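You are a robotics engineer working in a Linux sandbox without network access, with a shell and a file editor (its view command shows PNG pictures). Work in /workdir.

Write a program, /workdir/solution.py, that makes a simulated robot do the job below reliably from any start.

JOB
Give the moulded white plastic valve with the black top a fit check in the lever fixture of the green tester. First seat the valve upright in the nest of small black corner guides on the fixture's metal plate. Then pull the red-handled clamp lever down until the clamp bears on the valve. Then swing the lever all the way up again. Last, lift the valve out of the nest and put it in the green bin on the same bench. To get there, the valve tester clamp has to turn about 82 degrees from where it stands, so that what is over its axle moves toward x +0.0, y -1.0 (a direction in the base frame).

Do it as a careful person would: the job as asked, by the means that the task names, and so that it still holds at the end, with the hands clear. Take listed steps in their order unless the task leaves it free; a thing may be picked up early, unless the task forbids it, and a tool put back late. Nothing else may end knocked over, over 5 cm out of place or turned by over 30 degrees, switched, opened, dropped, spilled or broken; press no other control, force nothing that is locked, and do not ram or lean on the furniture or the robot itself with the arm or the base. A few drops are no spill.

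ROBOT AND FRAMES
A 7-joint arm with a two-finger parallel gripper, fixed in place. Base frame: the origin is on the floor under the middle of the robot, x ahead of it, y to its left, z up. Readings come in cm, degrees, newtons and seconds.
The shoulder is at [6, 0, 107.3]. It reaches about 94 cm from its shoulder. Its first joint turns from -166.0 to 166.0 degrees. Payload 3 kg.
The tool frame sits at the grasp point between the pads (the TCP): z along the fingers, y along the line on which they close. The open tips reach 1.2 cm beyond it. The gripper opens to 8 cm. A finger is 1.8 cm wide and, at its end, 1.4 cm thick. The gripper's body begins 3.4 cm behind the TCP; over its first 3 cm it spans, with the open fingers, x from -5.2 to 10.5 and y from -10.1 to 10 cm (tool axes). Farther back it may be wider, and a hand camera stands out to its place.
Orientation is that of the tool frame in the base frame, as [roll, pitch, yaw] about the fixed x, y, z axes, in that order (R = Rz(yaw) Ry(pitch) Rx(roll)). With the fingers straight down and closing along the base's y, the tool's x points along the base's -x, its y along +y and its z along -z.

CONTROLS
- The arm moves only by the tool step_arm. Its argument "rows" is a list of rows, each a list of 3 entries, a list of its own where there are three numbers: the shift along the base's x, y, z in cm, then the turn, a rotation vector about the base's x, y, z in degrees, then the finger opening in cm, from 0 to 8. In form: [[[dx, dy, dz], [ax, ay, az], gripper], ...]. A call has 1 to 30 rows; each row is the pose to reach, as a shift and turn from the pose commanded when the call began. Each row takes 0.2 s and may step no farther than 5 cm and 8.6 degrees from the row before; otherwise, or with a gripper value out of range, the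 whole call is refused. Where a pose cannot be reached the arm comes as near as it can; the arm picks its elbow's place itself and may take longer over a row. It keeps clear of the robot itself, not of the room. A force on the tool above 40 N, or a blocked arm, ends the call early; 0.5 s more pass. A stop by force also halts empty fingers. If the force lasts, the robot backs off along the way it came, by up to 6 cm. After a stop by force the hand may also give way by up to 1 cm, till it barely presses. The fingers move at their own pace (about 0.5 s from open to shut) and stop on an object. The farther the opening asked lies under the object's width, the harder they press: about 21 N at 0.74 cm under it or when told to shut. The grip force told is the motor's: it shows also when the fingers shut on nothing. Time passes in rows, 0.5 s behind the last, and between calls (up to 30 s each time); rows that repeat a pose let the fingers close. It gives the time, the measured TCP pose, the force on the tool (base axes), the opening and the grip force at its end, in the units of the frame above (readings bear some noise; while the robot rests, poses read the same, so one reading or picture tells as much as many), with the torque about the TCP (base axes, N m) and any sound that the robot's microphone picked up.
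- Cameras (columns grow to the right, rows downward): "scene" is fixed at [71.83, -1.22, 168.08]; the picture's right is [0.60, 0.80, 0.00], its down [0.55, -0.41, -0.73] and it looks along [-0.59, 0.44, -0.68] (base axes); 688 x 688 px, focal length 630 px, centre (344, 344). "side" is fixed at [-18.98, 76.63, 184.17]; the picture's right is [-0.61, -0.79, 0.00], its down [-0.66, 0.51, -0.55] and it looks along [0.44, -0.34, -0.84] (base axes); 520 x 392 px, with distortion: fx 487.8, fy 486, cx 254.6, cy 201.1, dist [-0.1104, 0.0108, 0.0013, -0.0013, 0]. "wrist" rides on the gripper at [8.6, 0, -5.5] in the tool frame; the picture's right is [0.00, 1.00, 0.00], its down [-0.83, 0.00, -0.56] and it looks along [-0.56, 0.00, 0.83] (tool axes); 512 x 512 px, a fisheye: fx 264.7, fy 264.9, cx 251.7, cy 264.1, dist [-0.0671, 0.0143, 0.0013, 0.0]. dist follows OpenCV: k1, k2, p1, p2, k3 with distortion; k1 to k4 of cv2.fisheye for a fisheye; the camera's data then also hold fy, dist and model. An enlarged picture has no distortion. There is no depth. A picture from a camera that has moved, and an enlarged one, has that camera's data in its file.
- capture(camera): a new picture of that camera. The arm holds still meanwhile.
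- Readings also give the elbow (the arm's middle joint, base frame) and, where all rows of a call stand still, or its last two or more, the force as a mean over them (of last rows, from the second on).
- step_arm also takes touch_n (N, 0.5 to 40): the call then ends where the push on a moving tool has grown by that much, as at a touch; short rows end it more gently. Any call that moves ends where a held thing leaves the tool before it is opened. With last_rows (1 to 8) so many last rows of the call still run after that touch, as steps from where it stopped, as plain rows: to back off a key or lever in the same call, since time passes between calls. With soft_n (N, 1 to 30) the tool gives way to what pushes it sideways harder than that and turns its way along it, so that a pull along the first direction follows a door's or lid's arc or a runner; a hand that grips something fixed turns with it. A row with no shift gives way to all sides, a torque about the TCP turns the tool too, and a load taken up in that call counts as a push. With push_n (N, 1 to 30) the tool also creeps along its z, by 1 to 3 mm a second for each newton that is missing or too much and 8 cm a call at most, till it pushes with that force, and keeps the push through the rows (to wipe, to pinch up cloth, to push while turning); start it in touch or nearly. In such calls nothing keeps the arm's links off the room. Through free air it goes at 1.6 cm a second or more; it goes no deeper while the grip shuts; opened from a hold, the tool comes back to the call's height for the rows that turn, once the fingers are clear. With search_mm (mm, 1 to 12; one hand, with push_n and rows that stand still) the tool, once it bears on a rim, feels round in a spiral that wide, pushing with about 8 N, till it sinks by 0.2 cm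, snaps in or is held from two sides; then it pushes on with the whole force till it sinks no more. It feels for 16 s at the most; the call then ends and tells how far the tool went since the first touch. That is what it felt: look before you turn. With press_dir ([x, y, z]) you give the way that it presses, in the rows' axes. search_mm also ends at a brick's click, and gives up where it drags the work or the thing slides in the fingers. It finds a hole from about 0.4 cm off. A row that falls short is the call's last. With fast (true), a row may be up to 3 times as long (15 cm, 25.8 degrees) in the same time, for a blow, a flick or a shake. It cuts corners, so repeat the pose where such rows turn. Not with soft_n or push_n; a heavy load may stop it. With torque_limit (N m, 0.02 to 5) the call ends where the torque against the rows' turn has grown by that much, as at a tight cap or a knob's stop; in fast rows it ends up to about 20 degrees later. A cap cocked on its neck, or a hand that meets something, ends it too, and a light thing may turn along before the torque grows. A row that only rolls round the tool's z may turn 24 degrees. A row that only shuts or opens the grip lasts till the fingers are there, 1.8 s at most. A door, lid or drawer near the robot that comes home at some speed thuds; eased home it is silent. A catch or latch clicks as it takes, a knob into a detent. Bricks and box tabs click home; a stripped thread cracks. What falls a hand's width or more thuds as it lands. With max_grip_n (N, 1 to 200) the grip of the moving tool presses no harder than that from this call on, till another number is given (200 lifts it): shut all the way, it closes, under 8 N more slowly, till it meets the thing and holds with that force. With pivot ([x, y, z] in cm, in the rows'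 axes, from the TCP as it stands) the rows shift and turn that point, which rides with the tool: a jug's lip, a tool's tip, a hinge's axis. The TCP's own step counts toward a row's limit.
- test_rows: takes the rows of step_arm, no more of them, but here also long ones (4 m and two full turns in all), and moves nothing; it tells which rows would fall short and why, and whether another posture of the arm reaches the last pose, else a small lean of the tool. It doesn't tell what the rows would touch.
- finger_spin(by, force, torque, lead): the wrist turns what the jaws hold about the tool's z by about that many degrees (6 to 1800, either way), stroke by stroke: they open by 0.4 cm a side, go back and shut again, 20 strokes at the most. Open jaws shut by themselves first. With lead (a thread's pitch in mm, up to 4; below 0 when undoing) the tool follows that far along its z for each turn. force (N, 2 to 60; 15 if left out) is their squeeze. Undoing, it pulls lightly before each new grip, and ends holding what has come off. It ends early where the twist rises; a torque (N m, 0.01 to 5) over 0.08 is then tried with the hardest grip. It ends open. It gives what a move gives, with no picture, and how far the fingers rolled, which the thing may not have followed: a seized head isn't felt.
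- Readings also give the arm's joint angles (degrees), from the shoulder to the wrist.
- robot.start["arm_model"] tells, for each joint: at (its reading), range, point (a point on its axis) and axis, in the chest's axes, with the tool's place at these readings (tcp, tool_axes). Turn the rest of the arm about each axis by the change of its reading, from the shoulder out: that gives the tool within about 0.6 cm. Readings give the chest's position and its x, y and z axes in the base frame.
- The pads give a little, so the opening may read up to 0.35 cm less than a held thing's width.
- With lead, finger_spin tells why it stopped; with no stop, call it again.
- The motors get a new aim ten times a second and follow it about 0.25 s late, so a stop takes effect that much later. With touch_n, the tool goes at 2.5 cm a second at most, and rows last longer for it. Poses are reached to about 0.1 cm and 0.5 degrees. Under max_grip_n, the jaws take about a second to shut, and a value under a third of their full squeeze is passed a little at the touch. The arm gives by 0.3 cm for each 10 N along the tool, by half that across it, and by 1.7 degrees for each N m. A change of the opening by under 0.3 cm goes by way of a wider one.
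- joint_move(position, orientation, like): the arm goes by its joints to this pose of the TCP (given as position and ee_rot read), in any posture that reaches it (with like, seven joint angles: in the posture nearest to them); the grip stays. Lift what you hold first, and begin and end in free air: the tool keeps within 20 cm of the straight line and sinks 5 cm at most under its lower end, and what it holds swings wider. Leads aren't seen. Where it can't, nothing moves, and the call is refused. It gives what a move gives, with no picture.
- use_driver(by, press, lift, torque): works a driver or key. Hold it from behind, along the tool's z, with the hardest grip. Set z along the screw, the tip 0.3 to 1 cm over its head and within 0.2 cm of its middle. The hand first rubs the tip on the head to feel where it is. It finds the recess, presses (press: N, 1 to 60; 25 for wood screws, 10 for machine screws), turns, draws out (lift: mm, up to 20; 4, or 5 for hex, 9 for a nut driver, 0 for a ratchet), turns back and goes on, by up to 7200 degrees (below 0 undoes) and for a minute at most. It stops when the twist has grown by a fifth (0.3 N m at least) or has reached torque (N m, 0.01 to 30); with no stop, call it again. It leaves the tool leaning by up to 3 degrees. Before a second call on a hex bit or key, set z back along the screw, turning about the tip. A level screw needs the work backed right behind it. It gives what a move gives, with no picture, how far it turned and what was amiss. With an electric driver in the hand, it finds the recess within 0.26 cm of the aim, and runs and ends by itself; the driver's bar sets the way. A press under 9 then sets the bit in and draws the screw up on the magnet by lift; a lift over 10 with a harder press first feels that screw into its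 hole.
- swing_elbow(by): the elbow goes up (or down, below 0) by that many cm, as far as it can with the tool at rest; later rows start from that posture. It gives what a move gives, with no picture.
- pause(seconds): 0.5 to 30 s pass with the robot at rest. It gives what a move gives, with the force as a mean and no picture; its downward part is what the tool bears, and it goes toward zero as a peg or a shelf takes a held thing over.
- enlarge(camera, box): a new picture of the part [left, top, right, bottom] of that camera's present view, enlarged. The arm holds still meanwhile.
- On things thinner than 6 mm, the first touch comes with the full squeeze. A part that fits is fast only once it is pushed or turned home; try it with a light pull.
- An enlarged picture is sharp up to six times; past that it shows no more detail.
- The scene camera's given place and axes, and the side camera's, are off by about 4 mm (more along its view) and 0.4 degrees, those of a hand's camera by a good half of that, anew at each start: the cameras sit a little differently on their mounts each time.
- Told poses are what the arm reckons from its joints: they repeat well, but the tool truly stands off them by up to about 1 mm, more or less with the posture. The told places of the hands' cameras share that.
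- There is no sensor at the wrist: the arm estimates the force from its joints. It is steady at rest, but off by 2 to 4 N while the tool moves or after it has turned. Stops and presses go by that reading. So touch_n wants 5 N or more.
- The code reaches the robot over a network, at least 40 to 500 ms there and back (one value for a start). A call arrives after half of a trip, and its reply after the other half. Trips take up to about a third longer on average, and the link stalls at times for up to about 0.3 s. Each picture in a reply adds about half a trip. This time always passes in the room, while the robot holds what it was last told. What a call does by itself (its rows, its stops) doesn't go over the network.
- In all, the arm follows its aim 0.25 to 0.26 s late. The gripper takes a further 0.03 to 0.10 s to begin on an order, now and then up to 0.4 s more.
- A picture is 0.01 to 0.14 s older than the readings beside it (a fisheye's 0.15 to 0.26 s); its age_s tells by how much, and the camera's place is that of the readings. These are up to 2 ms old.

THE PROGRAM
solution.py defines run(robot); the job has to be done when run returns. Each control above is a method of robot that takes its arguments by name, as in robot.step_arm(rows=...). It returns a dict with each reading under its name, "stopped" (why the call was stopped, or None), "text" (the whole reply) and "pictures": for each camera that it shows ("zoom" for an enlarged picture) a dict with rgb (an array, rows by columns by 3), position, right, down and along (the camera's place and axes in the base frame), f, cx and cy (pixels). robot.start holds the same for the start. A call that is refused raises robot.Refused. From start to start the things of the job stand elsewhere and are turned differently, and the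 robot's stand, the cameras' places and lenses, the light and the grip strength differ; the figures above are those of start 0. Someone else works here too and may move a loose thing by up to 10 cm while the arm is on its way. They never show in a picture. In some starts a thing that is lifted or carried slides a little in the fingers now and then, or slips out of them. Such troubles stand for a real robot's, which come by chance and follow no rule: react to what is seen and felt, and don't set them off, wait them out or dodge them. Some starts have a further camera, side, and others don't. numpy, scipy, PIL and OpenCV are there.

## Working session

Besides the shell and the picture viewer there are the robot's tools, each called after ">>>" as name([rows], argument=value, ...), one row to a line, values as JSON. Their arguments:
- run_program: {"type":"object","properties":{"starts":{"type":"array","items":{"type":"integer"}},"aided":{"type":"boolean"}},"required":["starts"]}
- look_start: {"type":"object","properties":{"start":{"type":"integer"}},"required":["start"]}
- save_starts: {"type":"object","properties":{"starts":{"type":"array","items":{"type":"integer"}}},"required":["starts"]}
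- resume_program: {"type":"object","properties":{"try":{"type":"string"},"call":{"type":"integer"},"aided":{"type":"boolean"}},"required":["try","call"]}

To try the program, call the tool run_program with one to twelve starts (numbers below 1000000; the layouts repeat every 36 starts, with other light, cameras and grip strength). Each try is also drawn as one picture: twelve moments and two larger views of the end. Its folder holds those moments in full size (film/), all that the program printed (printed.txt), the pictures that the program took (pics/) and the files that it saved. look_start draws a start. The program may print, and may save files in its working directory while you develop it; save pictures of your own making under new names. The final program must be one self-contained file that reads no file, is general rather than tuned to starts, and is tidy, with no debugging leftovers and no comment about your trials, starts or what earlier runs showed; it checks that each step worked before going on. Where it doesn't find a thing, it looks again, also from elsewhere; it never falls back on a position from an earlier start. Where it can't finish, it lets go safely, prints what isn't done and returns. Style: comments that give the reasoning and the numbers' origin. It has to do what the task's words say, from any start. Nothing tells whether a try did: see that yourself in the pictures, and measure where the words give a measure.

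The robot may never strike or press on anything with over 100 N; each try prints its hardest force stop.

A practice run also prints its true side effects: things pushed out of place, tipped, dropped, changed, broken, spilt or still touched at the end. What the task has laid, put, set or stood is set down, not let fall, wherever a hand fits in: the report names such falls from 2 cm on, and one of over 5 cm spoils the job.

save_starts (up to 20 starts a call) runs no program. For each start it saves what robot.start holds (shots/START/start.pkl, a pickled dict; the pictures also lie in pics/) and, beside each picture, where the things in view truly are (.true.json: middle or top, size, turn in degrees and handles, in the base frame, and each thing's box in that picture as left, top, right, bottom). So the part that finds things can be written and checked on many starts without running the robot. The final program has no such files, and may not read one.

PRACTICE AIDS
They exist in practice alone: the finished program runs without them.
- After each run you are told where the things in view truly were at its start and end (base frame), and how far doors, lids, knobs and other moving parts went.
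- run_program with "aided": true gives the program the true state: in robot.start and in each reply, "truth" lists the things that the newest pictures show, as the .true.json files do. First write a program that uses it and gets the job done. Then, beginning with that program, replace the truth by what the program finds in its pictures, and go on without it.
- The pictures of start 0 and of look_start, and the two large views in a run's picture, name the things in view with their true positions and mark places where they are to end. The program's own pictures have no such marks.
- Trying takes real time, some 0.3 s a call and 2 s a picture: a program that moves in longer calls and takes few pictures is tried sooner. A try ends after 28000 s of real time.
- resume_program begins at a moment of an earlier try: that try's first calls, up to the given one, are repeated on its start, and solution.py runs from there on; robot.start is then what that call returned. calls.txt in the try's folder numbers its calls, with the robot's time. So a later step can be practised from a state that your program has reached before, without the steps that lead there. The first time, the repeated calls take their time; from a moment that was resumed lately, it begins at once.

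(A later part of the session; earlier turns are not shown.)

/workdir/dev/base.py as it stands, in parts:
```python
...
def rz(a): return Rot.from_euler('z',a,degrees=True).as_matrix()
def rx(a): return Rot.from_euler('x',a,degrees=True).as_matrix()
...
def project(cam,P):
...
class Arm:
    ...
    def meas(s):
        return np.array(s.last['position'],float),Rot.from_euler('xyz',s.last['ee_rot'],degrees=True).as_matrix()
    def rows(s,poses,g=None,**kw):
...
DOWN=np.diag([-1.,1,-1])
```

View /tmp/a.png

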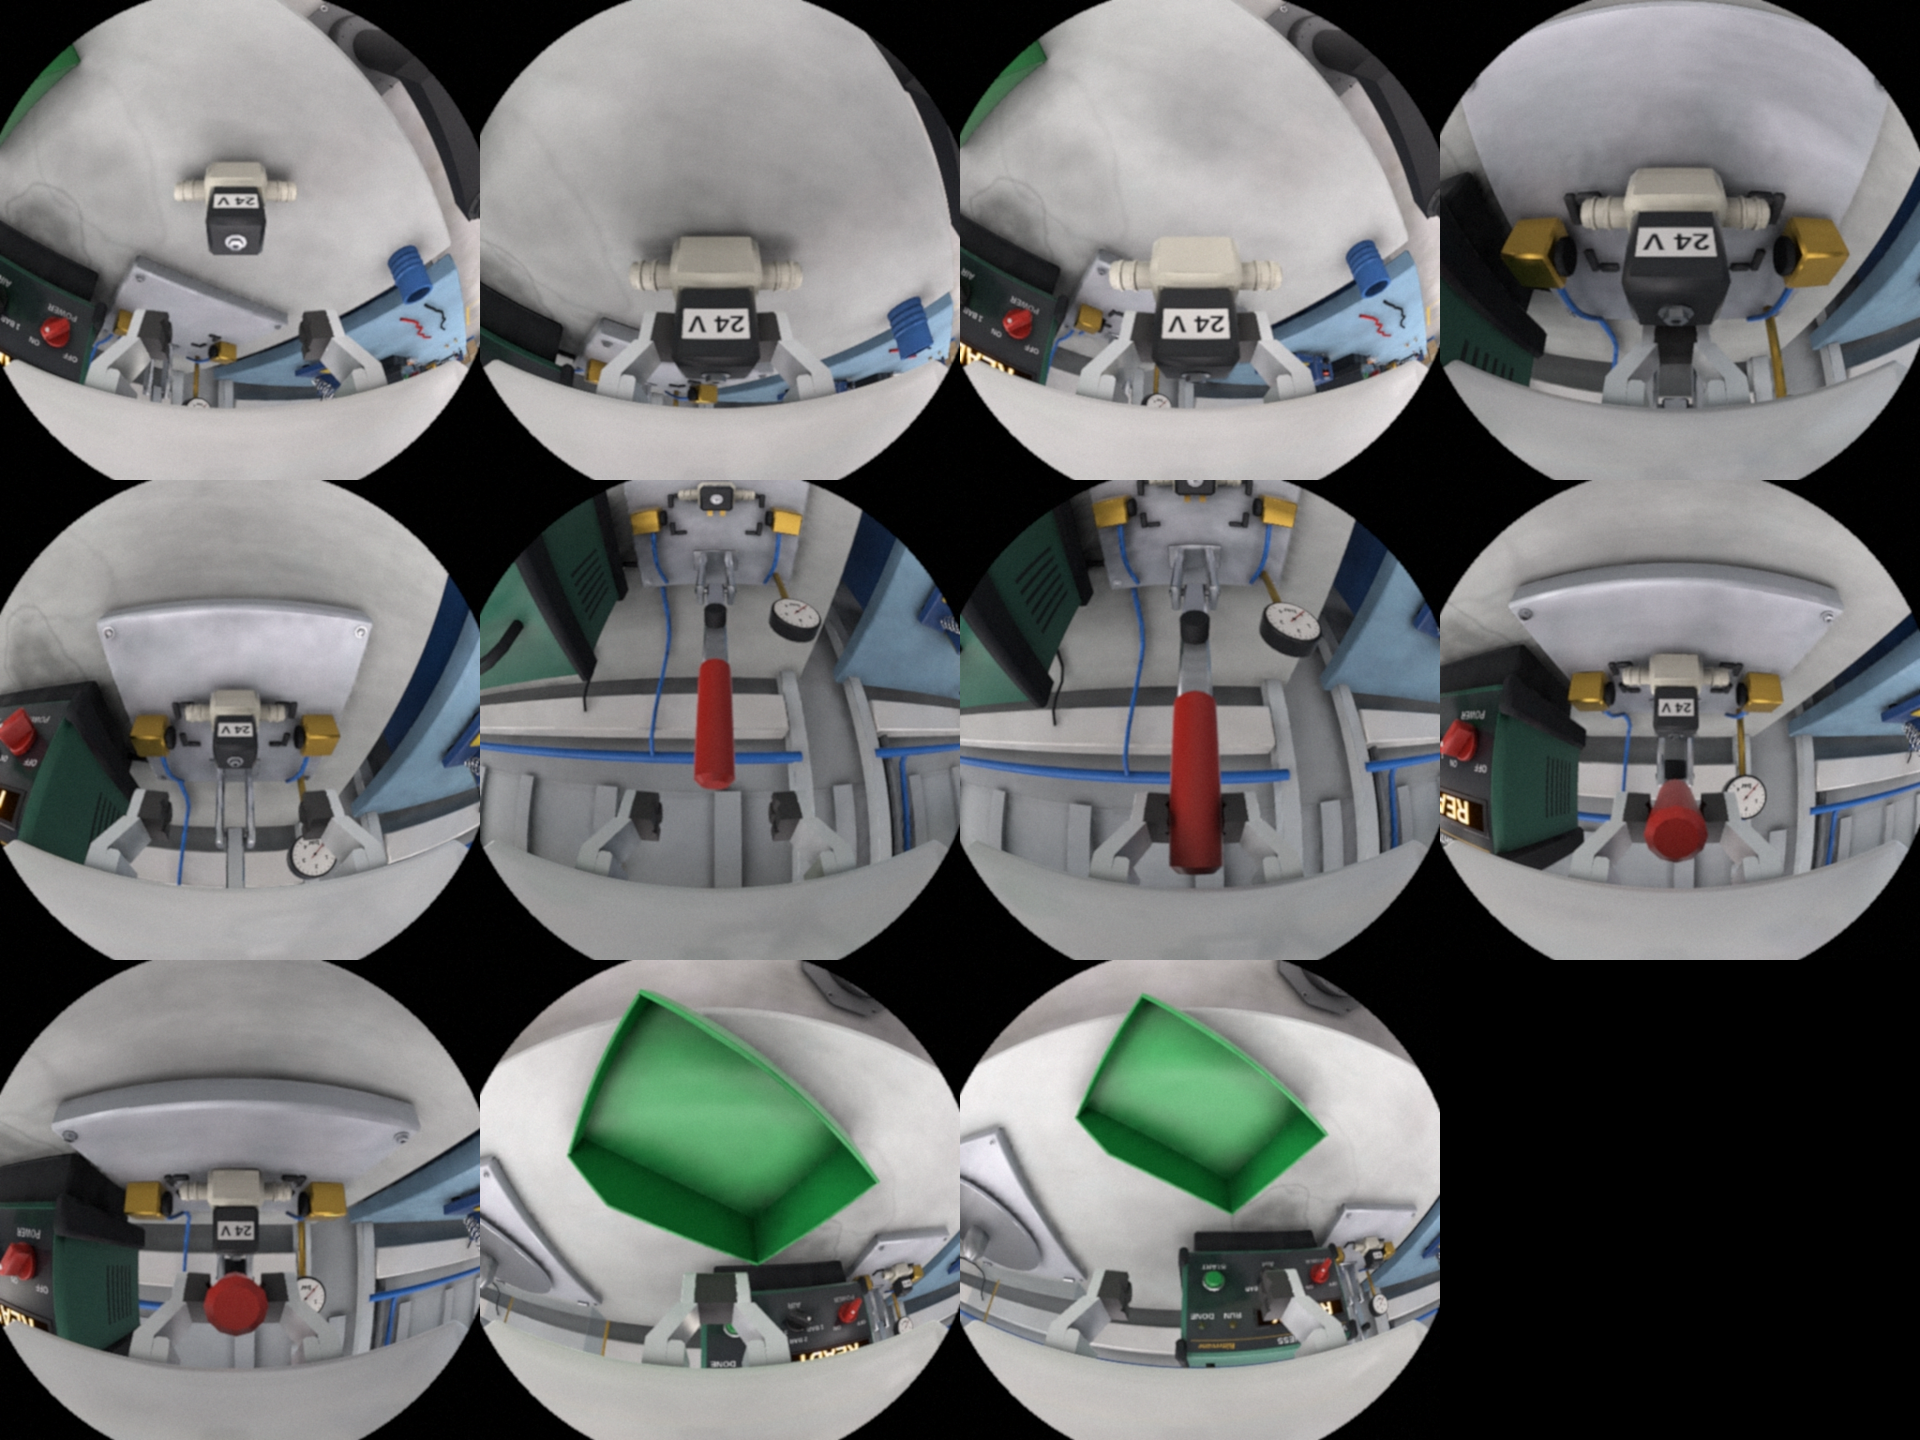

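```bash
cd /workdir; cat dev/base.py > solution.py; cat >> solution.py <<'E'
import json
def hand(yaw,lean): return rz(yaw)@rx(lean)@rz(90)@DOWN
LOG=[]
def show(A,tag,F=np.eye(3)):
    l=A.last;t={t['name']:t for t in l.get('truth',[])}.get('solenoid valve')
    p,R=A.meas()
    rel=None if t is None else (np.round(R.T@(np.array(t['centre'])-p),1).tolist(),t['centre'],t['yaw'],t['tilt'])
    print(tag,l['clock'],l['position'],'F',np.round(F.T@l['contact_force'],1),'w',l['width'],l['grip_force'],l['stopped'],rel)
def keep(A,tag,r):
    LOG.append(dict(tag=tag,pics=r['pictures'],truth=r['truth'],position=r['position'],ee_rot=r['ee_rot'],width=r['width']))
    return {t['name']:t for t in r['truth']}
def snap(A,tag,name='wrist'):
    return keep(A,tag,A.r.capture(camera=name))
def zoom(A,tag,P,half):
    p,R=A.meas();c=dict(A.r.start['pictures']['wrist']);R0=Rot.from_euler('xyz',A.r.start['ee_rot'],degrees=True).as_matrix()
    c['position']=p+R@R0.T@(c['position']-A.r.start['position'])
    for k in('right','down','along'): c[k]=R@R0.T@c[k]
    u=project(c,P)[0];h=half*c['f']/np.linalg.norm(P-c['position'])
    return keep(A,tag,A.r.enlarge(camera='wrist',box=[int(max(0,u[0]-h)),int(max(0,u[1]-h)),int(min(512,u[0]+h)),int(min(512,u[1]+h))]))
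def go(A,p,R=None,g=None,step=4,**kw):
    p=np.array(p,float);R=A.R if R is None else R
    rv=Rot.from_matrix(R@A.R.T).as_rotvec()
    n=max(1,int(np.ceil(max(np.linalg.norm(p-A.p)/step,np.degrees(np.linalg.norm(rv))/8))))
    return A.rows([(A.p+(p-A.p)*t,Rot.from_rotvec(rv*t).as_matrix()@A.R) for t in np.arange(1,n+1)/n]+[(p,R)],g,**kw)
L=14;G=4.8
def pick(A,T,fy):
    for k in range(4):
        t=T['solenoid valve'];v=np.array(t['centre'])-[0,0,3.3]
        if t['tilt']>10: print('TIPPED',t);return False
        rad=np.degrees(np.arctan2(v[1],v[0]-6))-90
        yaw=rad+(t['yaw']-rad+90)%180-90
        R=hand(yaw,L)
        go(A,v+[0,0,G]-R[:,2]*7,R,g=5.2);show(A,'above')
        T.update(zoom(A,'pregrasp',v+[0,0,3],7))
        if np.linalg.norm(np.array(T['solenoid valve']['centre'])-t['centre'])<.3: break
        print('MOVED')
    go(A,v+[0,0,G],step=2);show(A,'down')
    A.rows([(A.p,A.R)],g=0);show(A,'grip')
    return True
def run(robot):
  try: job(robot)
  finally: pickle.dump(LOG,open('log.pkl','wb'))
def job(robot):
    T={t['name']:t for t in robot.start['truth']}
    A=Arm(robot)
    n=T['valve tester nest'];N=np.array(n['top']);fy=n['yaw'];F=rz(fy)
    p=N+F@[0,-16,0]
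    go(A,[p[0],p[1],A.p[2]],hand(fy,0))
    go(A,N+F@[0,-14,20]);T.update(snap(A,'far'))
    for a in (-40,40):
        go(A,N+F@[0,0,13]+rz(fy+a)@[0,-5,0]+F@[0,-4,0],hand(fy+a,0));zoom(A,'nest',N,10)
    go(A,N+F@[0,-14,16],hand(fy,0))
    for k in range(4):
        v=np.array(T['solenoid valve']['centre'])-[0,0,3.3]
        go(A,v+F@[0,-4,18],hand(fy,0));T.update(snap(A,'valve'))
        if not pick(A,T,fy): return
        zoom(A,'held',A.p+[0,0,-2],6)
        ok=True
        for p,R,s in ((A.p+[0,0,7.5],None,3),(N+F@[0,-12,G+5.5],hand(fy,L),3),(N+F@[0,-1,G+2],None,2),(N+F@[0,0,G+1],None,2)):
            go(A,p,R,step=s);show(A,'carry')
            if A.last['stopped']: ok=False;break
        if ok:
            zoom(A,'held2',A.p+[0,0,-2],6)
            go(A,N+F@[0,0,G-0.5],step=.3,touch_n=6);show(A,'touch')
        A.rows([(A.p,A.R)],g=5.2);show(A,'open')
        go(A,A.p-A.R[:,2]*7,step=3)
        T.update(zoom(A,'seated',N+[0,0,2],9));show(A,'seated')
        t=T['solenoid valve']
        if ok and np.linalg.norm(np.array(t['centre'])-N-[0,0,3.3])<.4: break
        go(A,N+F@[0,-14,16],hand(fy,0))
    piv=N+F@[0,7.5,8.8];r=18.3
    def pose(a):
        return piv+F@[0,-r*np.cos(np.radians(a)),r*np.sin(np.radians(a))],hand(fy,30+(85-a)/82*12)
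    p,R=pose(85)
    go(A,N+F@[0,-8,18],R)
    go(A,p-R[:,2]*5+F@[0,-3,0],R,g=5);show(A,'pre')
    snap(A,'handle')
    go(A,p,R,step=2);show(A,'at')
    A.rows([(A.p,A.R)],g=0,max_grip_n=20);show(A,'grip',F)
    A.rows([pose(x) for x in np.linspace(85,8,16)[1:]]+[pose(8)]);show(A,'arc 8',F)
    A.rows([pose(x) for x in np.linspace(8,-2,21)[1:]],touch_n=8);show(A,'arc touch',F)
    A.last=robot.pause(seconds=.5);show(A,'rest',F)
    print(snap(A,'clamped').get('valve tester clamp'))
    A.rows([pose(x) for x in np.linspace(4,81,16)[1:]]+[pose(81)]);show(A,'arc 81',F)
    A.rows([pose(x) for x in np.linspace(81,89,17)[1:]],touch_n=7);show(A,'arc touch',F)
    A.last=robot.pause(seconds=.5);show(A,'rest',F)
    A.rows([(A.p,A.R)],g=5,max_grip_n=200);show(A,'open')
    go(A,p-R[:,2]*5+F@[0,-3,0],R);print(snap(A,'handle').get('valve tester clamp'))
    go(A,N+F@[0,-8,16],hand(fy,L))
    for k in range(3):
        if not pick(A,T,fy): return
        b=np.array(T['parts bin']['centre'])-[0,0,3];bl=F.T@(b-N)
        ok=True
        for p,R,s in ((A.p-A.R[:,2]*5.5,None,2),(N+F@[0,-20,G+5.5],hand(fy,L),3),(b+[0,0,G+7.5],None,3)):
            go(A,p,R,step=s);show(A,'carry')
            if A.last['stopped']: ok=False;break
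        if ok: break
        go(A,A.p+[0,0,8],g=5.2);T.update(snap(A,'lost'))
    T.update(snap(A,'bin'));b=np.array(T['parts bin']['centre'])-[0,0,3]
    go(A,b+[0,0,G+7.5])
    go(A,b+[0,0,G+1.5],step=3)
    go(A,b+[0,0,G-0.2],step=.3,touch_n=6);show(A,'touch')
    A.rows([(A.p,A.R)],g=5.2);show(A,'open')
    go(A,b+[0,0,18]);snap(A,'end')
E
```

```text
(no output)
```

>>> run_program(starts=[0,4,5,13,17,26,28,29], aided=true)

```text
start 0: the program crashed; ended at 6 s after 3 calls; force stops 0; side effects: none; picture: runs/006_start0/film.png
truly, at the start (base frame, cm): solenoid valve middle [19.6, 35.3, 88.3], turned -67.0 degrees; valve tester nest top [20.0, 68.0, 87.0], turned 0.0 degrees; valve tester clamp middle [20.0, 74.5, 106.8], turned to 85.0 degrees (shut -3.0, open 85.0); parts bin middle [44.5, 46.1, 88.0], turned -47.0 degrees; hose cuff middle [3.1, 43.0, 87.7], turned 90.0 degrees
truly, at the end (base frame, cm): solenoid valve middle [19.6, 35.3, 88.3], turned -67.0 degrees; valve tester nest top [20.0, 68.0, 87.0], turned 0.0 degrees; valve tester clamp middle [20.0, 74.5, 106.8], turned to 85.0 degrees (shut -3.0, open 85.0); parts bin middle [44.5, 46.1, 88.0], turned -47.0 degrees; hose cuff middle [3.1, 43.0, 87.7], turned 90.0 degrees; valve tester left sealing cup middle [13.0, 68.0, 88.7], slid to -0.0 (shut 0.0, open 2.6); cable offcut middle [-36.0, 46.0, 85.4]; cable offcut middle [-36.0, 39.1, 85.4]; solder station heat knob middle [-34.8, 64.0, 87.8], turned to 0.0 degrees (shut 0.0, open 270.0); solder station middle [-30.0, 72.2, 91.8], turned 0.0 degrees; valve tester right sealing cup middle [27.0, 68.0, 88.7], slid to -0.0 (shut 0.0, open 2.6)
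truly, parts that move: valve tester clamp turns from -3 (shut) to 85 (open) degrees: 85 at the start, 85 to 85 on the way, 85 at the end; valve tester left sealing cup slides from 0 (shut) to 26 (open) mm: -0 at the start, -0 to -0 on the way, -0 at the end; solder station heat knob turns from 0 (shut) to 270 (open) degrees: 0 at the start, 0 to 0 on the way, 0 at the end; valve tester right sealing cup slides from 0 (shut) to 26 (open) mm: -0 at the start, -0 to -0 on the way, -0 at the end
Traceback (most recent call last):
  File "solution.py", line 84, in run
    try: job(robot)
         ~~~^^^^^^^
  File "solution.py", line 92, in job
    go(A,N+F@[0,-14,20]);T.update(snap(A,'far'))
                                  ~~~~^^^^^^^^^
  File "solution.py", line 56, in snap
    return keep(A,tag,A.r.capture(camera=name))
  File "solution.py", line 53, in keep
    LOG.append(dict(tag=tag,pics=r['pictures'],truth=r['truth'],position=r['position'],ee_rot=r['ee_rot'],width=r['width']))
                                                                         ~^^^^^^^^^^^^
KeyError: 'position'

start 4: the program crashed; ended at 5 s after 3 calls; force stops 0; side effects: none; picture: runs/006_start4/film.png
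truly, at the start (base frame, cm): solenoid valve middle [33.2, 20.6, 88.3], turned -129.0 degrees; valve tester nest top [62.2, 26.9, 87.0], turned -45.0 degrees; valve tester clamp middle [66.8, 31.4, 106.8], turned to 85.0 degrees (shut -3.0, open 85.0); parts bin middle [49.6, 3.0, 88.0], turned -94.0 degrees
truly, at the end (base frame, cm): solenoid valve middle [33.2, 20.6, 88.3], turned -129.0 degrees; valve tester nest top [62.2, 26.9, 87.0], turned -45.0 degrees; valve tester clamp middle [66.8, 31.4, 106.8], turned to 85.0 degrees (shut -3.0, open 85.0); parts bin middle [49.6, 3.0, 88.0], turned -94.0 degrees; valve tester power switch middle [68.3, 9.3, 95.0], turned to 90.0 degrees (shut 0.0, open 90.0); hose cuff middle [38.6, 15.1, 87.7], turned 45.0 degrees; valve tester left sealing cup middle [57.3, 31.8, 88.7], slid to -0.0 (shut 0.0, open 2.6); valve tester right sealing cup middle [67.2, 21.9, 88.7], slid to -0.0 (shut 0.0, open 2.6); valve tester air dial middle [73.8, 3.8, 95.0], turned to 0.0 degrees (shut 0.0, open 120.0); valve tester start button middle [79.7, -1.3, 95.0], slid to -0.0 (shut 0.0, open 0.4); valve bench top drawer middle [58.9, 8.0, 67.3], slid to 0.0 (shut 0.0, open 38.2)
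truly, parts that move: valve tester clamp turns from -3 (shut) to 85 (open) degrees: 85 at the start, 85 to 85 on the way, 85 at the end; valve tester power switch turns from 0 (shut) to 90 (open) degrees: 90 at the start, 90 to 90 on the way, 90 at the end; valve tester left sealing cup slides from 0 (shut) to 26 (open) mm: -0 at the start, -0 to -0 on the way, -0 at the end; valve tester right sealing cup slides from 0 (shut) to 26 (open) mm: -0 at the start, -0 to -0 on the way, -0 at the end; valve tester air dial turns from 0 (shut) to 120 (open) degrees: 0 at the start, 0 to 0 on the way, 0 at the end; valve tester start button slides from 0 (shut) to 4 (open) mm: -0 at the start, -0 to -0 on the way, -0 at the end; valve bench top drawer slides from 0 (shut) to 382 (open) mm: 0 at the start, 0 to 0 on the way, 0 at the end
Traceback (most recent call last):
  File "solution.py", line 84, in run
    try: job(robot)
         ~~~^^^^^^^
  File "solution.py", line 92, in job
    go(A,N+F@[0,-14,20]);T.update(snap(A,'far'))
                                  ~~~~^^^^^^^^^
  File "solution.py", line 56, in snap
    return keep(A,tag,A.r.capture(camera=name))
  File "solution.py", line 53, in keep
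    LOG.append(dict(tag=tag,pics=r['pictures'],truth=r['truth'],position=r['position'],ee_rot=r['ee_rot'],width=r['width']))
                                                                         ~^^^^^^^^^^^^
KeyError: 'position'

start 5: the program crashed; ended at 5 s after 3 calls; force stops 0; side effects: none; picture: runs/006_start5/film.png
truly, at the start (base frame, cm): solenoid valve middle [39.3, 17.0, 88.3], turned 119.0 degrees; valve tester nest top [73.0, 20.0, 87.0], turned -90.0 degrees; valve tester clamp middle [79.5, 20.0, 106.8], turned to 85.0 degrees (shut -3.0, open 85.0); parts bin middle [50.0, -8.4, 88.0], turned 85.0 degrees; valve tester start button middle [65.4, -12.3, 95.0], slid to -0.0 (shut 0.0, open 0.4)
truly, at the end (base frame, cm): solenoid valve middle [39.3, 17.0, 88.3], turned 119.0 degrees; valve tester nest top [73.0, 20.0, 87.0], turned -90.0 degrees; valve tester clamp middle [79.5, 20.0, 106.8], turned to 85.0 degrees (shut -3.0, open 85.0); parts bin middle [50.0, -8.4, 88.0], turned 85.0 degrees; valve tester power switch middle [64.9, 3.3, 95.0], turned to 90.0 degrees (shut 0.0, open 90.0); valve tester right sealing cup middle [73.0, 13.0, 88.7], slid to -0.0 (shut 0.0, open 2.6); valve tester left sealing cup middle [73.0, 27.0, 88.7], slid to -0.0 (shut 0.0, open 2.6); hose cuff middle [45.0, 34.0, 87.7], turned 0.0 degrees; valve tester air dial middle [64.9, -4.5, 95.0], turned to 0.0 degrees (shut 0.0, open 120.0); valve tester start button middle [65.4, -12.3, 95.0], slid to -0.0 (shut 0.0, open 0.4); valve bench top drawer middle [57.3, 9.0, 67.3], slid to 0.0 (shut 0.0, open 38.2)
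truly, parts that move: valve tester clamp turns from -3 (shut) to 85 (open) degrees: 85 at the start, 85 to 85 on the way, 85 at the end; valve tester start button slides from 0 (shut) to 4 (open) mm: -0 at the start, -0 to -0 on the way, -0 at the end; valve tester power switch turns from 0 (shut) to 90 (open) degrees: 90 at the start, 90 to 90 on the way, 90 at the end; valve tester air dial turns from 0 (shut) to 120 (open) degrees: 0 at the start, 0 to 0 on the way, 0 at the end; valve tester right sealing cup slides from 0 (shut) to 26 (open) mm: -0 at the start, -0 to -0 on the way, -0 at the end; valve tester left sealing cup slides from 0 (shut) to 26 (open) mm: -0 at the start, -0 to -0 on the way, -0 at the end; valve bench top drawer slides from 0 (shut) to 382 (open) mm: 0 at the start, 0 to 0 on the way, 0 at the end
Traceback (most recent call last):
  File "solution.py", line 84, in run
    try: job(robot)
         ~~~^^^^^^^
  File "solution.py", line 92, in job
    go(A,N+F@[0,-14,20]);T.update(snap(A,'far'))
                                  ~~~~^^^^^^^^^
  File "solution.py", line 56, in snap
    return keep(A,tag,A.r.capture(camera=name))
  File "solution.py", line 53, in keep
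    LOG.append(dict(tag=tag,pics=r['pictures'],truth=r['truth'],position=r['position'],ee_rot=r['ee_rot'],width=r['width']))
                                                                         ~^^^^^^^^^^^^
KeyError: 'position'

start 13: the program crashed; ended at 6 s after 3 calls; force stops 0; side effects: none; picture: runs/006_start13/film.png
truly, at the start (base frame, cm): solenoid valve middle [0.5, 32.4, 88.3], turned 87.0 degrees; valve tester nest top [15.0, 63.0, 87.0], turned 0.0 degrees; valve tester clamp middle [15.0, 69.5, 106.8], turned to 85.0 degrees (shut -3.0, open 85.0); parts bin middle [32.4, 38.1, 88.0], turned -12.0 degrees; valve tester power switch middle [31.7, 54.9, 95.0], turned to 90.0 degrees (shut 0.0, open 90.0); valve tester air dial middle [39.5, 54.9, 95.0], turned to 0.0 degrees (shut 0.0, open 120.0); valve tester start button middle [47.3, 55.4, 95.0], slid to -0.0 (shut 0.0, open 0.4); hose cuff middle [6.3, 38.0, 87.7], turned 90.0 degrees
truly, at the end (base frame, cm): solenoid valve middle [0.5, 32.4, 88.3], turned 87.0 degrees; valve tester nest top [15.0, 63.0, 87.0], turned 0.0 degrees; valve tester clamp middle [15.0, 69.5, 106.8], turned to 85.0 degrees (shut -3.0, open 85.0); parts bin middle [32.4, 38.1, 88.0], turned -12.0 degrees; valve tester power switch middle [31.7, 54.9, 95.0], turned to 90.0 degrees (shut 0.0, open 90.0); hose cuff middle [6.3, 38.0, 87.7], turned 90.0 degrees; valve tester left sealing cup middle [8.0, 63.0, 88.7], slid to -0.0 (shut 0.0, open 2.6); valve tester right sealing cup middle [22.0, 63.0, 88.7], slid to -0.0 (shut 0.0, open 2.6); valve tester air dial middle [39.5, 54.9, 95.0], turned to 0.0 degrees (shut 0.0, open 120.0); valve tester start button middle [47.3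, 55.4, 95.0], slid to -0.0 (shut 0.0, open 0.4); valve bench top drawer middle [26.0, 47.3, 67.3], slid to 0.0 (shut 0.0, open 38.2)
truly, parts that move: valve tester clamp turns from -3 (shut) to 85 (open) degrees: 85 at the start, 85 to 85 on the way, 85 at the end; valve tester power switch turns from 0 (shut) to 90 (open) degrees: 90 at the start, 90 to 90 on the way, 90 at the end; valve tester air dial turns from 0 (shut) to 120 (open) degrees: 0 at the start, 0 to 0 on the way, 0 at the end; valve tester start button slides from 0 (shut) to 4 (open) mm: -0 at the start, -0 to -0 on the way, -0 at the end; valve tester right sealing cup slides from 0 (shut) to 26 (open) mm: -0 at the start, -0 to -0 on the way, -0 at the end; valve tester left sealing cup slides from 0 (shut) to 26 (open) mm: -0 at the start, -0 to -0 on the way, -0 at the end; valve bench top drawer slides from 0 (shut) to 382 (open) mm: 0 at the start, 0 to 0 on the way, 0 at the end
Traceback (most recent call last):
  File "solution.py", line 84, in run
    try: job(robot)
         ~~~^^^^^^^
  File "solution.py", line 92, in job
    go(A,N+F@[0,-14,20]);T.update(snap(A,'far'))
                                  ~~~~^^^^^^^^^
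  File "solution.py", line 56, in snap
    return keep(A,tag,A.r.capture(camera=name))
  File "solution.py", line 53, in keep
    LOG.append(dict(tag=tag,pics=r['pictures'],truth=r['truth'],position=r['position'],ee_rot=r['ee_rot'],width=r['width']))
                                                                         ~^^^^^^^^^^^^
KeyError: 'position'

start 17: the program crashed; ended at 5 s after 3 calls; force stops 0; side effects: none; picture: runs/006_start17/film.png
truly, at the start (base frame, cm): solenoid valve middle [22.1, 29.3, 88.3], turned -20.0 degrees; valve tester nest top [20.0, 63.0, 87.0], turned 0.0 degrees; valve tester clamp middle [20.0, 69.5, 106.8], turned to 85.0 degrees (shut -3.0, open 85.0); parts bin middle [39.8, 45.1, 88.0], turned 3.0 degrees; solder station heat knob middle [-34.8, 59.0, 87.8], turned to 0.0 degrees (shut 0.0, open 270.0); solder station middle [-30.0, 67.2, 91.8], turned 0.0 degrees; cable offcut middle [-36.0, 41.0, 85.4]
truly, at the end (base frame, cm): solenoid valve middle [22.1, 29.3, 88.3], turned -20.0 degrees; valve tester nest top [20.0, 63.0, 87.0], turned 0.0 degrees; valve tester clamp middle [20.0, 69.5, 106.8], turned to 85.0 degrees (shut -3.0, open 85.0); parts bin middle [39.8, 45.1, 88.0], turned 3.0 degrees; valve tester power switch middle [36.7, 54.9, 95.0], turned to 90.0 degrees (shut 0.0, open 90.0); hose cuff middle [12.0, 38.0, 87.7], turned 90.0 degrees; valve tester left sealing cup middle [13.0, 63.0, 88.7], slid to -0.0 (shut 0.0, open 2.6); valve tester right sealing cup middle [27.0, 63.0, 88.7], slid to -0.0 (shut 0.0, open 2.6); valve tester air dial middle [44.5, 54.9, 95.0], turned to 0.0 degrees (shut 0.0, open 120.0); valve tester start button middle [52.3, 55.4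, 95.0], slid to -0.0 (shut 0.0, open 0.4); valve bench top drawer middle [31.0, 47.3, 67.3], slid to 0.0 (shut 0.0, open 38.2)
truly, parts that move: valve tester clamp turns from -3 (shut) to 85 (open) degrees: 85 at the start, 85 to 85 on the way, 85 at the end; solder station heat knob turns from 0 (shut) to 270 (open) degrees: 0 at the start, 0 to 0 on the way, 0 at the end; valve tester power switch turns from 0 (shut) to 90 (open) degrees: 90 at the start, 90 to 90 on the way, 90 at the end; valve tester air dial turns from 0 (shut) to 120 (open) degrees: 0 at the start, 0 to 0 on the way, 0 at the end; valve tester right sealing cup slides from 0 (shut) to 26 (open) mm: -0 at the start, -0 to -0 on the way, -0 at the end; valve tester left sealing cup slides from 0 (shut) to 26 (open) mm: -0 at the start, -0 to -0 on the way, -0 at the end; valve tester start button slides from 0 (shut) to 4 (open) mm: -0 at the start, -0 to -0 on the way, -0 at the end; valve bench top drawer slides from 0 (shut) to 382 (open) mm: 0 at the start, 0 to 0 on the way, 0 at the end
Traceback (most recent call last):
  File "solution.py", line 84, in run
    try: job(robot)
         ~~~^^^^^^^
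  File "solution.py", line 92, in job
    go(A,N+F@[0,-14,20]);T.update(snap(A,'far'))
                                  ~~~~^^^^^^^^^
  File "solution.py", line 56, in snap
    return keep(A,tag,A.r.capture(camera=name))
  File "solution.py", line 53, in keep
    LOG.append(dict(tag=tag,pics=r['pictures'],truth=r['truth'],position=r['position'],ee_rot=r['ee_rot'],width=r['width']))
                                                                         ~^^^^^^^^^^^^
KeyError: 'position'

start 26: the program crashed; ended at 6 s after 3 calls; force stops 0; side effects: none; picture: runs/006_start26/film.png
truly, at the start (base frame, cm): solenoid valve middle [14.6, 30.1, 88.3], turned -129.0 degrees; valve tester nest top [20.0, 63.0, 87.0], turned 0.0 degrees; valve tester clamp middle [20.0, 69.5, 106.8], turned to 85.0 degrees (shut -3.0, open 85.0); parts bin middle [68.9, 45.9, 88.0], turned 150.0 degrees
truly, at the end (base frame, cm): solenoid valve middle [14.6, 30.1, 88.3], turned -129.0 degrees; valve tester nest top [20.0, 63.0, 87.0], turned 0.0 degrees; valve tester clamp middle [20.0, 69.5, 106.8], turned to 85.0 degrees (shut -3.0, open 85.0); parts bin middle [68.9, 45.9, 88.0], turned 150.0 degrees; valve tester power switch middle [36.7, 54.9, 95.0], turned to 90.0 degrees (shut 0.0, open 90.0); hose cuff middle [12.8, 38.0, 87.7], turned 90.0 degrees; valve tester left sealing cup middle [13.0, 63.0, 88.7], slid to -0.0 (shut 0.0, open 2.6); valve tester right sealing cup middle [27.0, 63.0, 88.7], slid to -0.0 (shut 0.0, open 2.6); valve tester air dial middle [44.5, 54.9, 95.0], turned to 0.0 degrees (shut 0.0, open 120.0); valve tester start button middle [52.3, 55.4, 95.0], slid to -0.0 (shut 0.0, open 0.4); valve bench top drawer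 middle [31.0, 47.3, 67.3], slid to 0.0 (shut 0.0, open 38.2)
truly, parts that move: valve tester clamp turns from -3 (shut) to 85 (open) degrees: 85 at the start, 85 to 85 on the way, 85 at the end; valve tester power switch turns from 0 (shut) to 90 (open) degrees: 90 at the start, 90 to 90 on the way, 90 at the end; valve tester air dial turns from 0 (shut) to 120 (open) degrees: 0 at the start, 0 to 0 on the way, 0 at the end; valve tester left sealing cup slides from 0 (shut) to 26 (open) mm: -0 at the start, -0 to -0 on the way, -0 at the end; valve tester right sealing cup slides from 0 (shut) to 26 (open) mm: -0 at the start, -0 to -0 on the way, -0 at the end; valve tester start button slides from 0 (shut) to 4 (open) mm: -0 at the start, -0 to -0 on the way, -0 at the end; valve bench top drawer slides from 0 (shut) to 382 (open) mm: 0 at the start, 0 to 0 on the way, 0 at the end
Traceback (most recent call last):
  File "solution.py", line 84, in run
    try: job(robot)
         ~~~^^^^^^^
  File "solution.py", line 92, in job
    go(A,N+F@[0,-14,20]);T.update(snap(A,'far'))
                                  ~~~~^^^^^^^^^
  File "solution.py", line 56, in snap
    return keep(A,tag,A.r.capture(camera=name))
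  File "solution.py", line 53, in keep
    LOG.append(dict(tag=tag,pics=r['pictures'],truth=r['truth'],position=r['position'],ee_rot=r['ee_rot'],width=r['width']))
                                                                         ~^^^^^^^^^^^^
KeyError: 'position'

start 28: the program crashed; ended at 5 s after 3 calls; force stops 0; side effects: none; picture: runs/006_start28/film.png
truly, at the start (base frame, cm): solenoid valve middle [37.1, 21.6, 88.3], turned -5.0 degrees; valve tester nest top [58.7, 30.4, 87.0], turned -45.0 degrees; valve tester clamp middle [63.3, 35.0, 106.8], turned to 85.0 degrees (shut -3.0, open 85.0); parts bin middle [46.2, 2.2, 88.0], turned -52.0 degrees; valve tester power switch middle [64.8, 12.9, 95.0], turned to 90.0 degrees (shut 0.0, open 90.0); valve tester air dial middle [70.3, 7.3, 95.0], turned to 0.0 degrees (shut 0.0, open 120.0); valve tester start button middle [76.2, 2.2, 95.0], slid to -0.0 (shut 0.0, open 0.4)
truly, at the end (base frame, cm): solenoid valve middle [37.1, 21.6, 88.3], turned -5.0 degrees; valve tester nest top [58.7, 30.4, 87.0], turned -45.0 degrees; valve tester clamp middle [63.3, 35.0, 106.8], turned to 85.0 degrees (shut -3.0, open 85.0); parts bin middle [46.2, 2.2, 88.0], turned -52.0 degrees; valve tester power switch middle [64.8, 12.9, 95.0], turned to 90.0 degrees (shut 0.0, open 90.0); valve tester left sealing cup middle [53.8, 35.3, 88.7], slid to -0.0 (shut 0.0, open 2.6); valve tester right sealing cup middle [63.6, 25.5, 88.7], slid to -0.0 (shut 0.0, open 2.6); valve tester air dial middle [70.3, 7.3, 95.0], turned to 0.0 degrees (shut 0.0, open 120.0); hose cuff middle [28.9, 24.9, 87.7], turned 45.0 degrees; valve tester start button middle [76.2, 2.2, 95.0],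 slid to -0.0 (shut 0.0, open 0.4)
truly, parts that move: valve tester clamp turns from -3 (shut) to 85 (open) degrees: 85 at the start, 85 to 85 on the way, 85 at the end; valve tester power switch turns from 0 (shut) to 90 (open) degrees: 90 at the start, 90 to 90 on the way, 90 at the end; valve tester air dial turns from 0 (shut) to 120 (open) degrees: 0 at the start, 0 to 0 on the way, 0 at the end; valve tester start button slides from 0 (shut) to 4 (open) mm: -0 at the start, -0 to -0 on the way, -0 at the end; valve tester left sealing cup slides from 0 (shut) to 26 (open) mm: -0 at the start, -0 to -0 on the way, -0 at the end; valve tester right sealing cup slides from 0 (shut) to 26 (open) mm: -0 at the start, -0 to -0 on the way, -0 at the end
Traceback (most recent call last):
  File "solution.py", line 84, in run
    try: job(robot)
         ~~~^^^^^^^
  File "solution.py", line 92, in job
    go(A,N+F@[0,-14,20]);T.update(snap(A,'far'))
                                  ~~~~^^^^^^^^^
  File "solution.py", line 56, in snap
    return keep(A,tag,A.r.capture(camera=name))
  File "solution.py", line 53, in keep
    LOG.append(dict(tag=tag,pics=r['pictures'],truth=r['truth'],position=r['position'],ee_rot=r['ee_rot'],width=r['width']))
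                                                                         ~^^^^^^^^^^^^
KeyError: 'position'

start 29: the program crashed; ended at 7 s after 3 calls; force stops 0; side effects: none; picture: runs/006_start29/film.png
truly, at the start (base frame, cm): solenoid valve middle [28.2, 48.2, 88.3], turned -162.0 degrees; valve tester nest top [20.0, 68.0, 87.0], turned 0.0 degrees; valve tester clamp middle [20.0, 74.5, 106.8], turned to 85.0 degrees (shut -3.0, open 85.0); parts bin middle [61.3, 44.9, 88.0], turned 156.0 degrees
truly, at the end (base frame, cm): solenoid valve middle [28.2, 48.2, 88.3], turned -162.0 degrees; valve tester nest top [20.0, 68.0, 87.0], turned 0.0 degrees; valve tester clamp middle [20.0, 74.5, 106.8], turned to 85.0 degrees (shut -3.0, open 85.0); parts bin middle [61.3, 44.9, 88.0], turned 156.0 degrees; valve tester power switch middle [36.7, 59.9, 95.0], turned to 90.0 degrees (shut 0.0, open 90.0); hose cuff middle [16.6, 43.0, 87.7], turned 90.0 degrees; valve tester right sealing cup middle [27.0, 68.0, 88.7], slid to -0.0 (shut 0.0, open 2.6); valve tester left sealing cup middle [13.0, 68.0, 88.7], slid to -0.0 (shut 0.0, open 2.6); valve tester air dial middle [44.5, 59.9, 95.0], turned to 0.0 degrees (shut 0.0, open 120.0); valve tester start button middle [52.3, 60.4, 95.0], slid to -0.0 (shut 0.0, open 0.4); valve bench top drawer middle [31.0, 52.3, 67.3], slid to 0.0 (shut 0.0, open 38.2)
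truly, parts that move: valve tester clamp turns from -3 (shut) to 85 (open) degrees: 85 at the start, 85 to 85 on the way, 85 at the end; valve tester power switch turns from 0 (shut) to 90 (open) degrees: 90 at the start, 90 to 90 on the way, 90 at the end; valve tester right sealing cup slides from 0 (shut) to 26 (open) mm: -0 at the start, -0 to -0 on the way, -0 at the end; valve tester left sealing cup slides from 0 (shut) to 26 (open) mm: -0 at the start, -0 to -0 on the way, -0 at the end; valve tester air dial turns from 0 (shut) to 120 (open) degrees: 0 at the start, 0 to 0 on the way, 0 at the end; valve tester start button slides from 0 (shut) to 4 (open) mm: -0 at the start, -0 to -0 on the way, -0 at the end; valve bench top drawer slides from 0 (shut) to 382 (open) mm: 0 at the start, 0 to 0 on the way, 0 at the end
Traceback (most recent call last):
  File "solution.py", line 84, in run
    try: job(robot)
         ~~~^^^^^^^
  File "solution.py", line 92, in job
    go(A,N+F@[0,-14,20]);T.update(snap(A,'far'))
                                  ~~~~^^^^^^^^^
  File "solution.py", line 56, in snap
    return keep(A,tag,A.r.capture(camera=name))
  File "solution.py", line 53, in keep
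    LOG.append(dict(tag=tag,pics=r['pictures'],truth=r['truth'],position=r['position'],ee_rot=r['ee_rot'],width=r['width']))
                                                                         ~^^^^^^^^^^^^
KeyError: 'position'
```

```bash
cd /workdir; sed -i "s/position=r\['position'\],ee_rot=r\['ee_rot'\],width=r\['width'\]/position=A.last['position'],ee_rot=A.last['ee_rot'],width=A.last['width']/" solution.py; grep -n "LOG.append" solution.py; cp solution.py dev/aided1.py
```

```text
53:    LOG.append(dict(tag=tag,pics=r['pictures'],truth=r['truth'],position=A.last['position'],ee_rot=A.last['ee_rot'],width=A.last['width']))
```

>>> run_program(starts=[0,26], aided=true)

```text
start 0: the program ran to its end; ended at 150 s after 106 calls; force stops 0; side effects: none; picture: runs/007_start0/film.png
truly, at the start (base frame, cm): solenoid valve middle [19.6, 35.3, 88.3], turned -67.0 degrees; valve tester nest top [20.0, 68.0, 87.0], turned 0.0 degrees; valve tester clamp middle [20.0, 74.5, 106.8], turned to 85.0 degrees (shut -3.0, open 85.0); parts bin middle [44.5, 46.1, 88.0], turned -47.0 degrees; hose cuff middle [3.1, 43.0, 87.7], turned 90.0 degrees
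truly, at the end (base frame, cm): solenoid valve middle [19.6, 35.3, 88.3], turned -67.0 degrees; valve tester nest top [20.0, 68.0, 87.0], turned 0.0 degrees; valve tester clamp middle [20.0, 74.5, 106.8], turned to 85.0 degrees (shut -3.0, open 85.0); parts bin middle [44.5, 46.1, 88.0], turned -47.0 degrees; hose cuff middle [3.1, 43.0, 87.7], turned 90.0 degrees; valve tester left sealing cup middle [13.0, 68.0, 88.7], slid to -0.0 (shut 0.0, open 2.6)
truly, parts that move: valve tester clamp turns from -3 (shut) to 85 (open) degrees: 85 at the start, 85 to 85 on the way, 85 at the end; valve tester left sealing cup slides from 0 (shut) to 26 (open) mm: -0 at the start, -0 to -0 on the way, -0 at the end; solder station heat knob turns from 0 (shut) to 270 (open) degrees: 0 at the start, 0 to 0 on the way, 0 at the end; valve tester right sealing cup slides from 0 (shut) to 26 (open) mm: -0 at the start, -0 to -0 on the way, -0 at the end; valve tester power switch turns from 0 (shut) to 90 (open) degrees: 90 at the start, 90 to 90 on the way, 90 at the end; wiring bench top drawer slides from 0 (shut) to 382 (open) mm: 0 at the start, 0 to 0 on the way, 0 at the end; valve bench top drawer slides from 0 (shut) to 382 (open) mm: 0 at the start, 0 to 0 on the way, 0 at the end
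, 88.3], -67.0, 0)
at 112.4 [-4.56, 50.86, 127.56] F [-1.5  0.8  1. ] w 4.99 0.0 None ([-20.0, -22.3, 38.4], [19.6, 35.3, 88.3], -67.0, 0)
grip 113.7 [-4.53, 50.82, 127.55] F [1.3 1.  2.2] w 0.0 16.8 None ([-20.0, -22.3, 38.3], [19.6, 35.3, 88.3], -67.0, 0)
arc 8 116.7 [-4.56, 37.29, 119.61] F [-1.   1.9  4.3] w 0.0 16.5 None ([-20.3, -11.1, 32.1], [19.6, 35.3, 88.3], -67.0, 0)
arc touch 118.1 [-4.55, 37.3, 119.52] F [-0.6 -0.6 -2. ] w 0.0 16.4 None ([-20.3, -11.0, 32.0], [19.6, 35.3, 88.3], -67.0, 0)
rest 119.5 [-4.55, 37.3, 119.52] F [-0.4 -1.  -1.6] w 0.0 17.3 None ([-20.4, -11.0, 32.0], [19.6, 35.3, 88.3], -67.0, 0)
{'name': 'valve tester clamp', 'centre': [20.0, 74.5, 106.8], 'handles': [[20.0, 74.0, 112.8]], 'moves': 'turns', 'axis': [-1.0, 0.0, 0.0], 'pivot': [20.0, 75.5, 95.8], 'now': 85.0, 'shut_open': [-3.0, 85.0]}
arc 81 121.4 [-4.55, 38.1, 125.46] F [-0.1 -1.4 -4.5] w 0.0 16.2 None ([-19.5, -12.2, 38.0], [19.6, 35.3, 88.3], -67.0, 0)
arc touch 125.4 [-4.53, 40.63, 125.66] F [-0.2 -0.3  1.7] w 0.0 16.8 None ([-19.5, -13.9, 37.9], [19.6, 35.3, 88.3], -67.0, 0)
rest 126.7 [-4.52, 40.63, 125.65] F [-0.8 -0.2  1.4] w 0.0 16.4 None ([-19.5, -14.0, 37.8], [19.6, 35.3, 88.3], -67.0, 0)
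open 128.1 [-4.52, 40.63, 125.65] F [-0.5 -1.   2.9] w 5.03 0.0 None ([-19.5, -14.0, 37.8], [19.6, 35.3, 88.3], -67.0, 0)
{'name': 'valve tester clamp', 'centre': [20.0, 74.5, 106.8], 'handles': [[20.0, 74.0, 112.8]], 'moves': 'turns', 'axis': [-1.0, 0.0, 0.0], 'pivot': [20.0, 75.5, 95.8], 'now': 85.0, 'shut_open': [-3.0, 85.0]}
above 133.0 [-4.53, 32.07, 114.18] F [0.4 0.6 3.9] w 5.22 0.2 None ([-19.7, 3.3, 29.4], [19.6, 35.3, 88.3], -67.0, 0)
down 135.3 [-2.9, 32.77, 107.43] F [-0.2  0.6  4.1] w 5.22 0.0 None ([-19.1, 2.9, 22.5], [19.6, 35.3, 88.3], -67.0, 0)
grip 136.7 [-2.91, 32.77, 107.43] F [-1.3  0.4  1.3] w 0.0 16.6 None ([-19.1, 2.9, 22.5], [19.6, 35.3, 88.3], -67.0, 0)
carry 138.3 [-4.22, 32.21, 112.72] F [2.4 2.6 3.7] w 0.0 17.0 None ([-19.6, 3.2, 27.9], [19.6, 35.3, 88.3], -67.0, 0)
carry 140.2 [-3.44, 38.09, 113.68] F [2.  0.7 0.4] w 0.0 16.0 None ([-15.5, -14.2, 27.3], [19.6, 35.3, 88.3], -67.0, 0)
carry 141.2 [-3.44, 38.08, 113.68] F [1.3 1.2 2.6] w 0.0 17.1 None ([-15.5, -14.1, 27.3], [19.6, 35.3, 88.3], -67.0, 0)
touch 146.6 [-3.48, 38.12, 105.96] F [-1.2 -0.7 -1.4] w 0.0 16.2 None ([-16.7, -13.7, 19.7], [19.6, 35.3, 88.3], -67.0, 0)
open 147.8 [-3.48, 38.12, 105.97] F [-0.8 -0.9 -1.4] w 5.19 0.0 None ([-16.7, -13.7, 19.7], [19.6, 35.3, 88.3], -67.0, 0)

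start 26: the program ran to its end; ended at 116 s after 74 calls; force stops 0; side effects: none; picture: runs/007_start26/film.png
truly, at the start (base frame, cm): solenoid valve middle [14.6, 30.1, 88.3], turned -129.0 degrees; valve tester nest top [20.0, 63.0, 87.0], turned 0.0 degrees; valve tester clamp middle [20.0, 69.5, 106.8], turned to 85.0 degrees (shut -3.0, open 85.0); parts bin middle [68.9, 45.9, 88.0], turned 150.0 degrees
truly, at the end (base frame, cm): solenoid valve middle [24.8, 37.7, 86.7], turned 169.0 degrees; valve tester nest top [20.0, 63.0, 87.0], turned 0.0 degrees; valve tester clamp middle [20.0, 69.5, 106.8], turned to 85.0 degrees (shut -3.0, open 85.0); parts bin middle [68.9, 45.9, 88.0], turned 150.0 degrees; valve tester start button middle [52.3, 55.4, 95.0], slid to -0.0 (shut 0.0, open 0.4); valve tester air dial middle [44.5, 54.9, 95.0], turned to 0.0 degrees (shut 0.0, open 120.0); valve tester power switch middle [36.7, 54.9, 95.0], turned to 90.0 degrees (shut 0.0, open 90.0); brush balancer turntable middle [102.0, 57.0, 88.9], turned to 0.0 degrees (shut 0.0, open 360.0)
truly, parts that move: valve tester clamp turns from -3 (shut) to 85 (open) degrees: 85 at the start, -0.6 to 85 on the way, 85 at the end; valve tester power switch turns from 0 (shut) to 90 (open) degrees: 90 at the start, 90 to 90 on the way, 90 at the end; valve tester air dial turns from 0 (shut) to 120 (open) degrees: 0 at the start, 0 to 0 on the way, 0 at the end; valve tester left sealing cup slides from 0 (shut) to 26 (open) mm: -0 at the start, -0 to -0 on the way, -0 at the end; valve tester right sealing cup slides from 0 (shut) to 26 (open) mm: -0 at the start, -0 to -0 on the way, -0 at the end; valve tester start button slides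 from 0 (shut) to 4 (open) mm: -0 at the start, -0 to -0 on the way, -0 at the end; valve bench top drawer slides from 0 (shut) to 382 (open) mm: 0 at the start, 0 to 0 on the way, 0 at the end; valve bench middle drawer slides from 0 (shut) to 382 (open) mm: 0 at the start, 0 to 0 on the way, 0 at the end
5.3 [28.69, 42.26, 95.28] F [ 0.1  1.6 -0.2] w 3.18 40.2 None ([0.6, -0.0, 1.6], [28.7, 42.1, 93.6], 180.0, 0)
carry 87.0 [19.65, 43.1, 97.48] F [ 0.9 -0.5 -1.1] w 3.18 40.0 None ([0.6, 0.0, 1.7], [19.6, 42.9, 95.7], -180.0, 0)
STOP clock: 91.0
position: [62.38, 45.55, 97.34]
ee_rot: [179.6, 13.9, -90.0]
contact_force: [0.7, 1.1, 1.3]
wrist_torque: [-0.03, -0.03, 0.03]
width: 0.0
grip_force: 30.9
joint angles: [26.8, 32.9, 12.3, 89.4, 6.1, 50.4, -56.9]
elbow: [26.61, 12.4, 129.41]
joints allow a turn about the tool's z of: [190.0, -180.0]
chest position: [0.02, -0.0, 107.31]
chest axes: [[1.0, -0.0001, 0.0], [0.0001, 1.0, 0.0001], [0.0, -0.0001, 1.0]]
stopped in row 17: the held thing left the tool; the commanded pose is now the measured one
carry 91.0 [62.38, 45.55, 97.34] F [0.7 1.1 1.3] w 0.0 30.9 stopped in row 17: the held thing left the tool; the commanded pose is now the measured one ([2.9, 11.8, 8.7], [50.5, 44.8, 88.3], -180.0, 0)
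above 94.4 [50.36, 43.2, 96.68] F [0.2 0.6 0.5] w 5.17 0.1 None ([0.5, -0.2, 8.5], [50.5, 44.8, 88.3], -180.0, 0)
down 96.6 [50.35, 44.92, 89.98] F [ 0.9 -0.4  0. ] w 5.17 0.0 None ([0.5, -0.2, 1.6], [50.5, 44.8, 88.3], -180.0, 0)
grip 97.8 [50.34, 44.92, 89.98] F [1.1 0.2 0.7] w 3.18 40.3 None ([0.5, -0.1, 1.6], [50.4, 44.8, 88.3], 180.0, 0)
carry 99.3 [50.36, 43.56, 95.24] F [ 1.2  0.5 -1.2] w 3.18 39.8 None ([0.6, -0.0, 1.6], [50.4, 43.4, 93.6], 180.0, 0)
carry 102.4 [19.89, 43.1, 97.45] F [1.7 1.3 1.2] w 0.0 31.4 None ([7.8, -4.9, 9.1], [24.8, 37.7, 86.7], 169.0, 90)
STOP clock: 103.3
position: [20.06, 43.06, 97.4]
ee_rot: [-179.9, 13.9, -90.1]
contact_force: [1.6, 0.3, -0.8]
wrist_torque: [0.01, 0.08, -0.06]
width: 0.0
grip_force: 30.9
joint angles: [41.3, -14.4, 32.0, 152.1, 24.2, 28.8, -36.7]
elbow: [2.3, 2.59, 139.59]
joints allow a turn about the tool's z of: [170.0, -180.0]
chest position: [0.06, 0.01, 107.3]
chest axes: [[1.0, -0.0001, -0.0005], [0.0001, 1.0, -0.0001], [0.0005, 0.0001, 1.0]]
stopped in row 1: the held thing left the tool; the commanded pose is now the measured one
carry 103.3 [20.06, 43.06, 97.4] F [ 1.6  0.3 -0.8] w 0.0 30.9 stopped in row 1: the held thing left the tool; the commanded pose is now the measured one ([7.8, -4.7, 9.1], [24.8, 37.7, 86.7], 169.0, 90)
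touch 112.4 [68.71, 45.95, 89.69] F [-0.2  1.5  1.4] w 5.17 0.0 None ([8.7, 43.9, 0.8], [24.8, 37.7, 86.7], 169.0, 90)
open 113.3 [68.71, 45.95, 89.7] F [0.  1.4 1.3] w 5.17 0.0 None ([8.7, 43.9, 0.9], [24.8, 37.7, 86.7], 169.0, 90)
```

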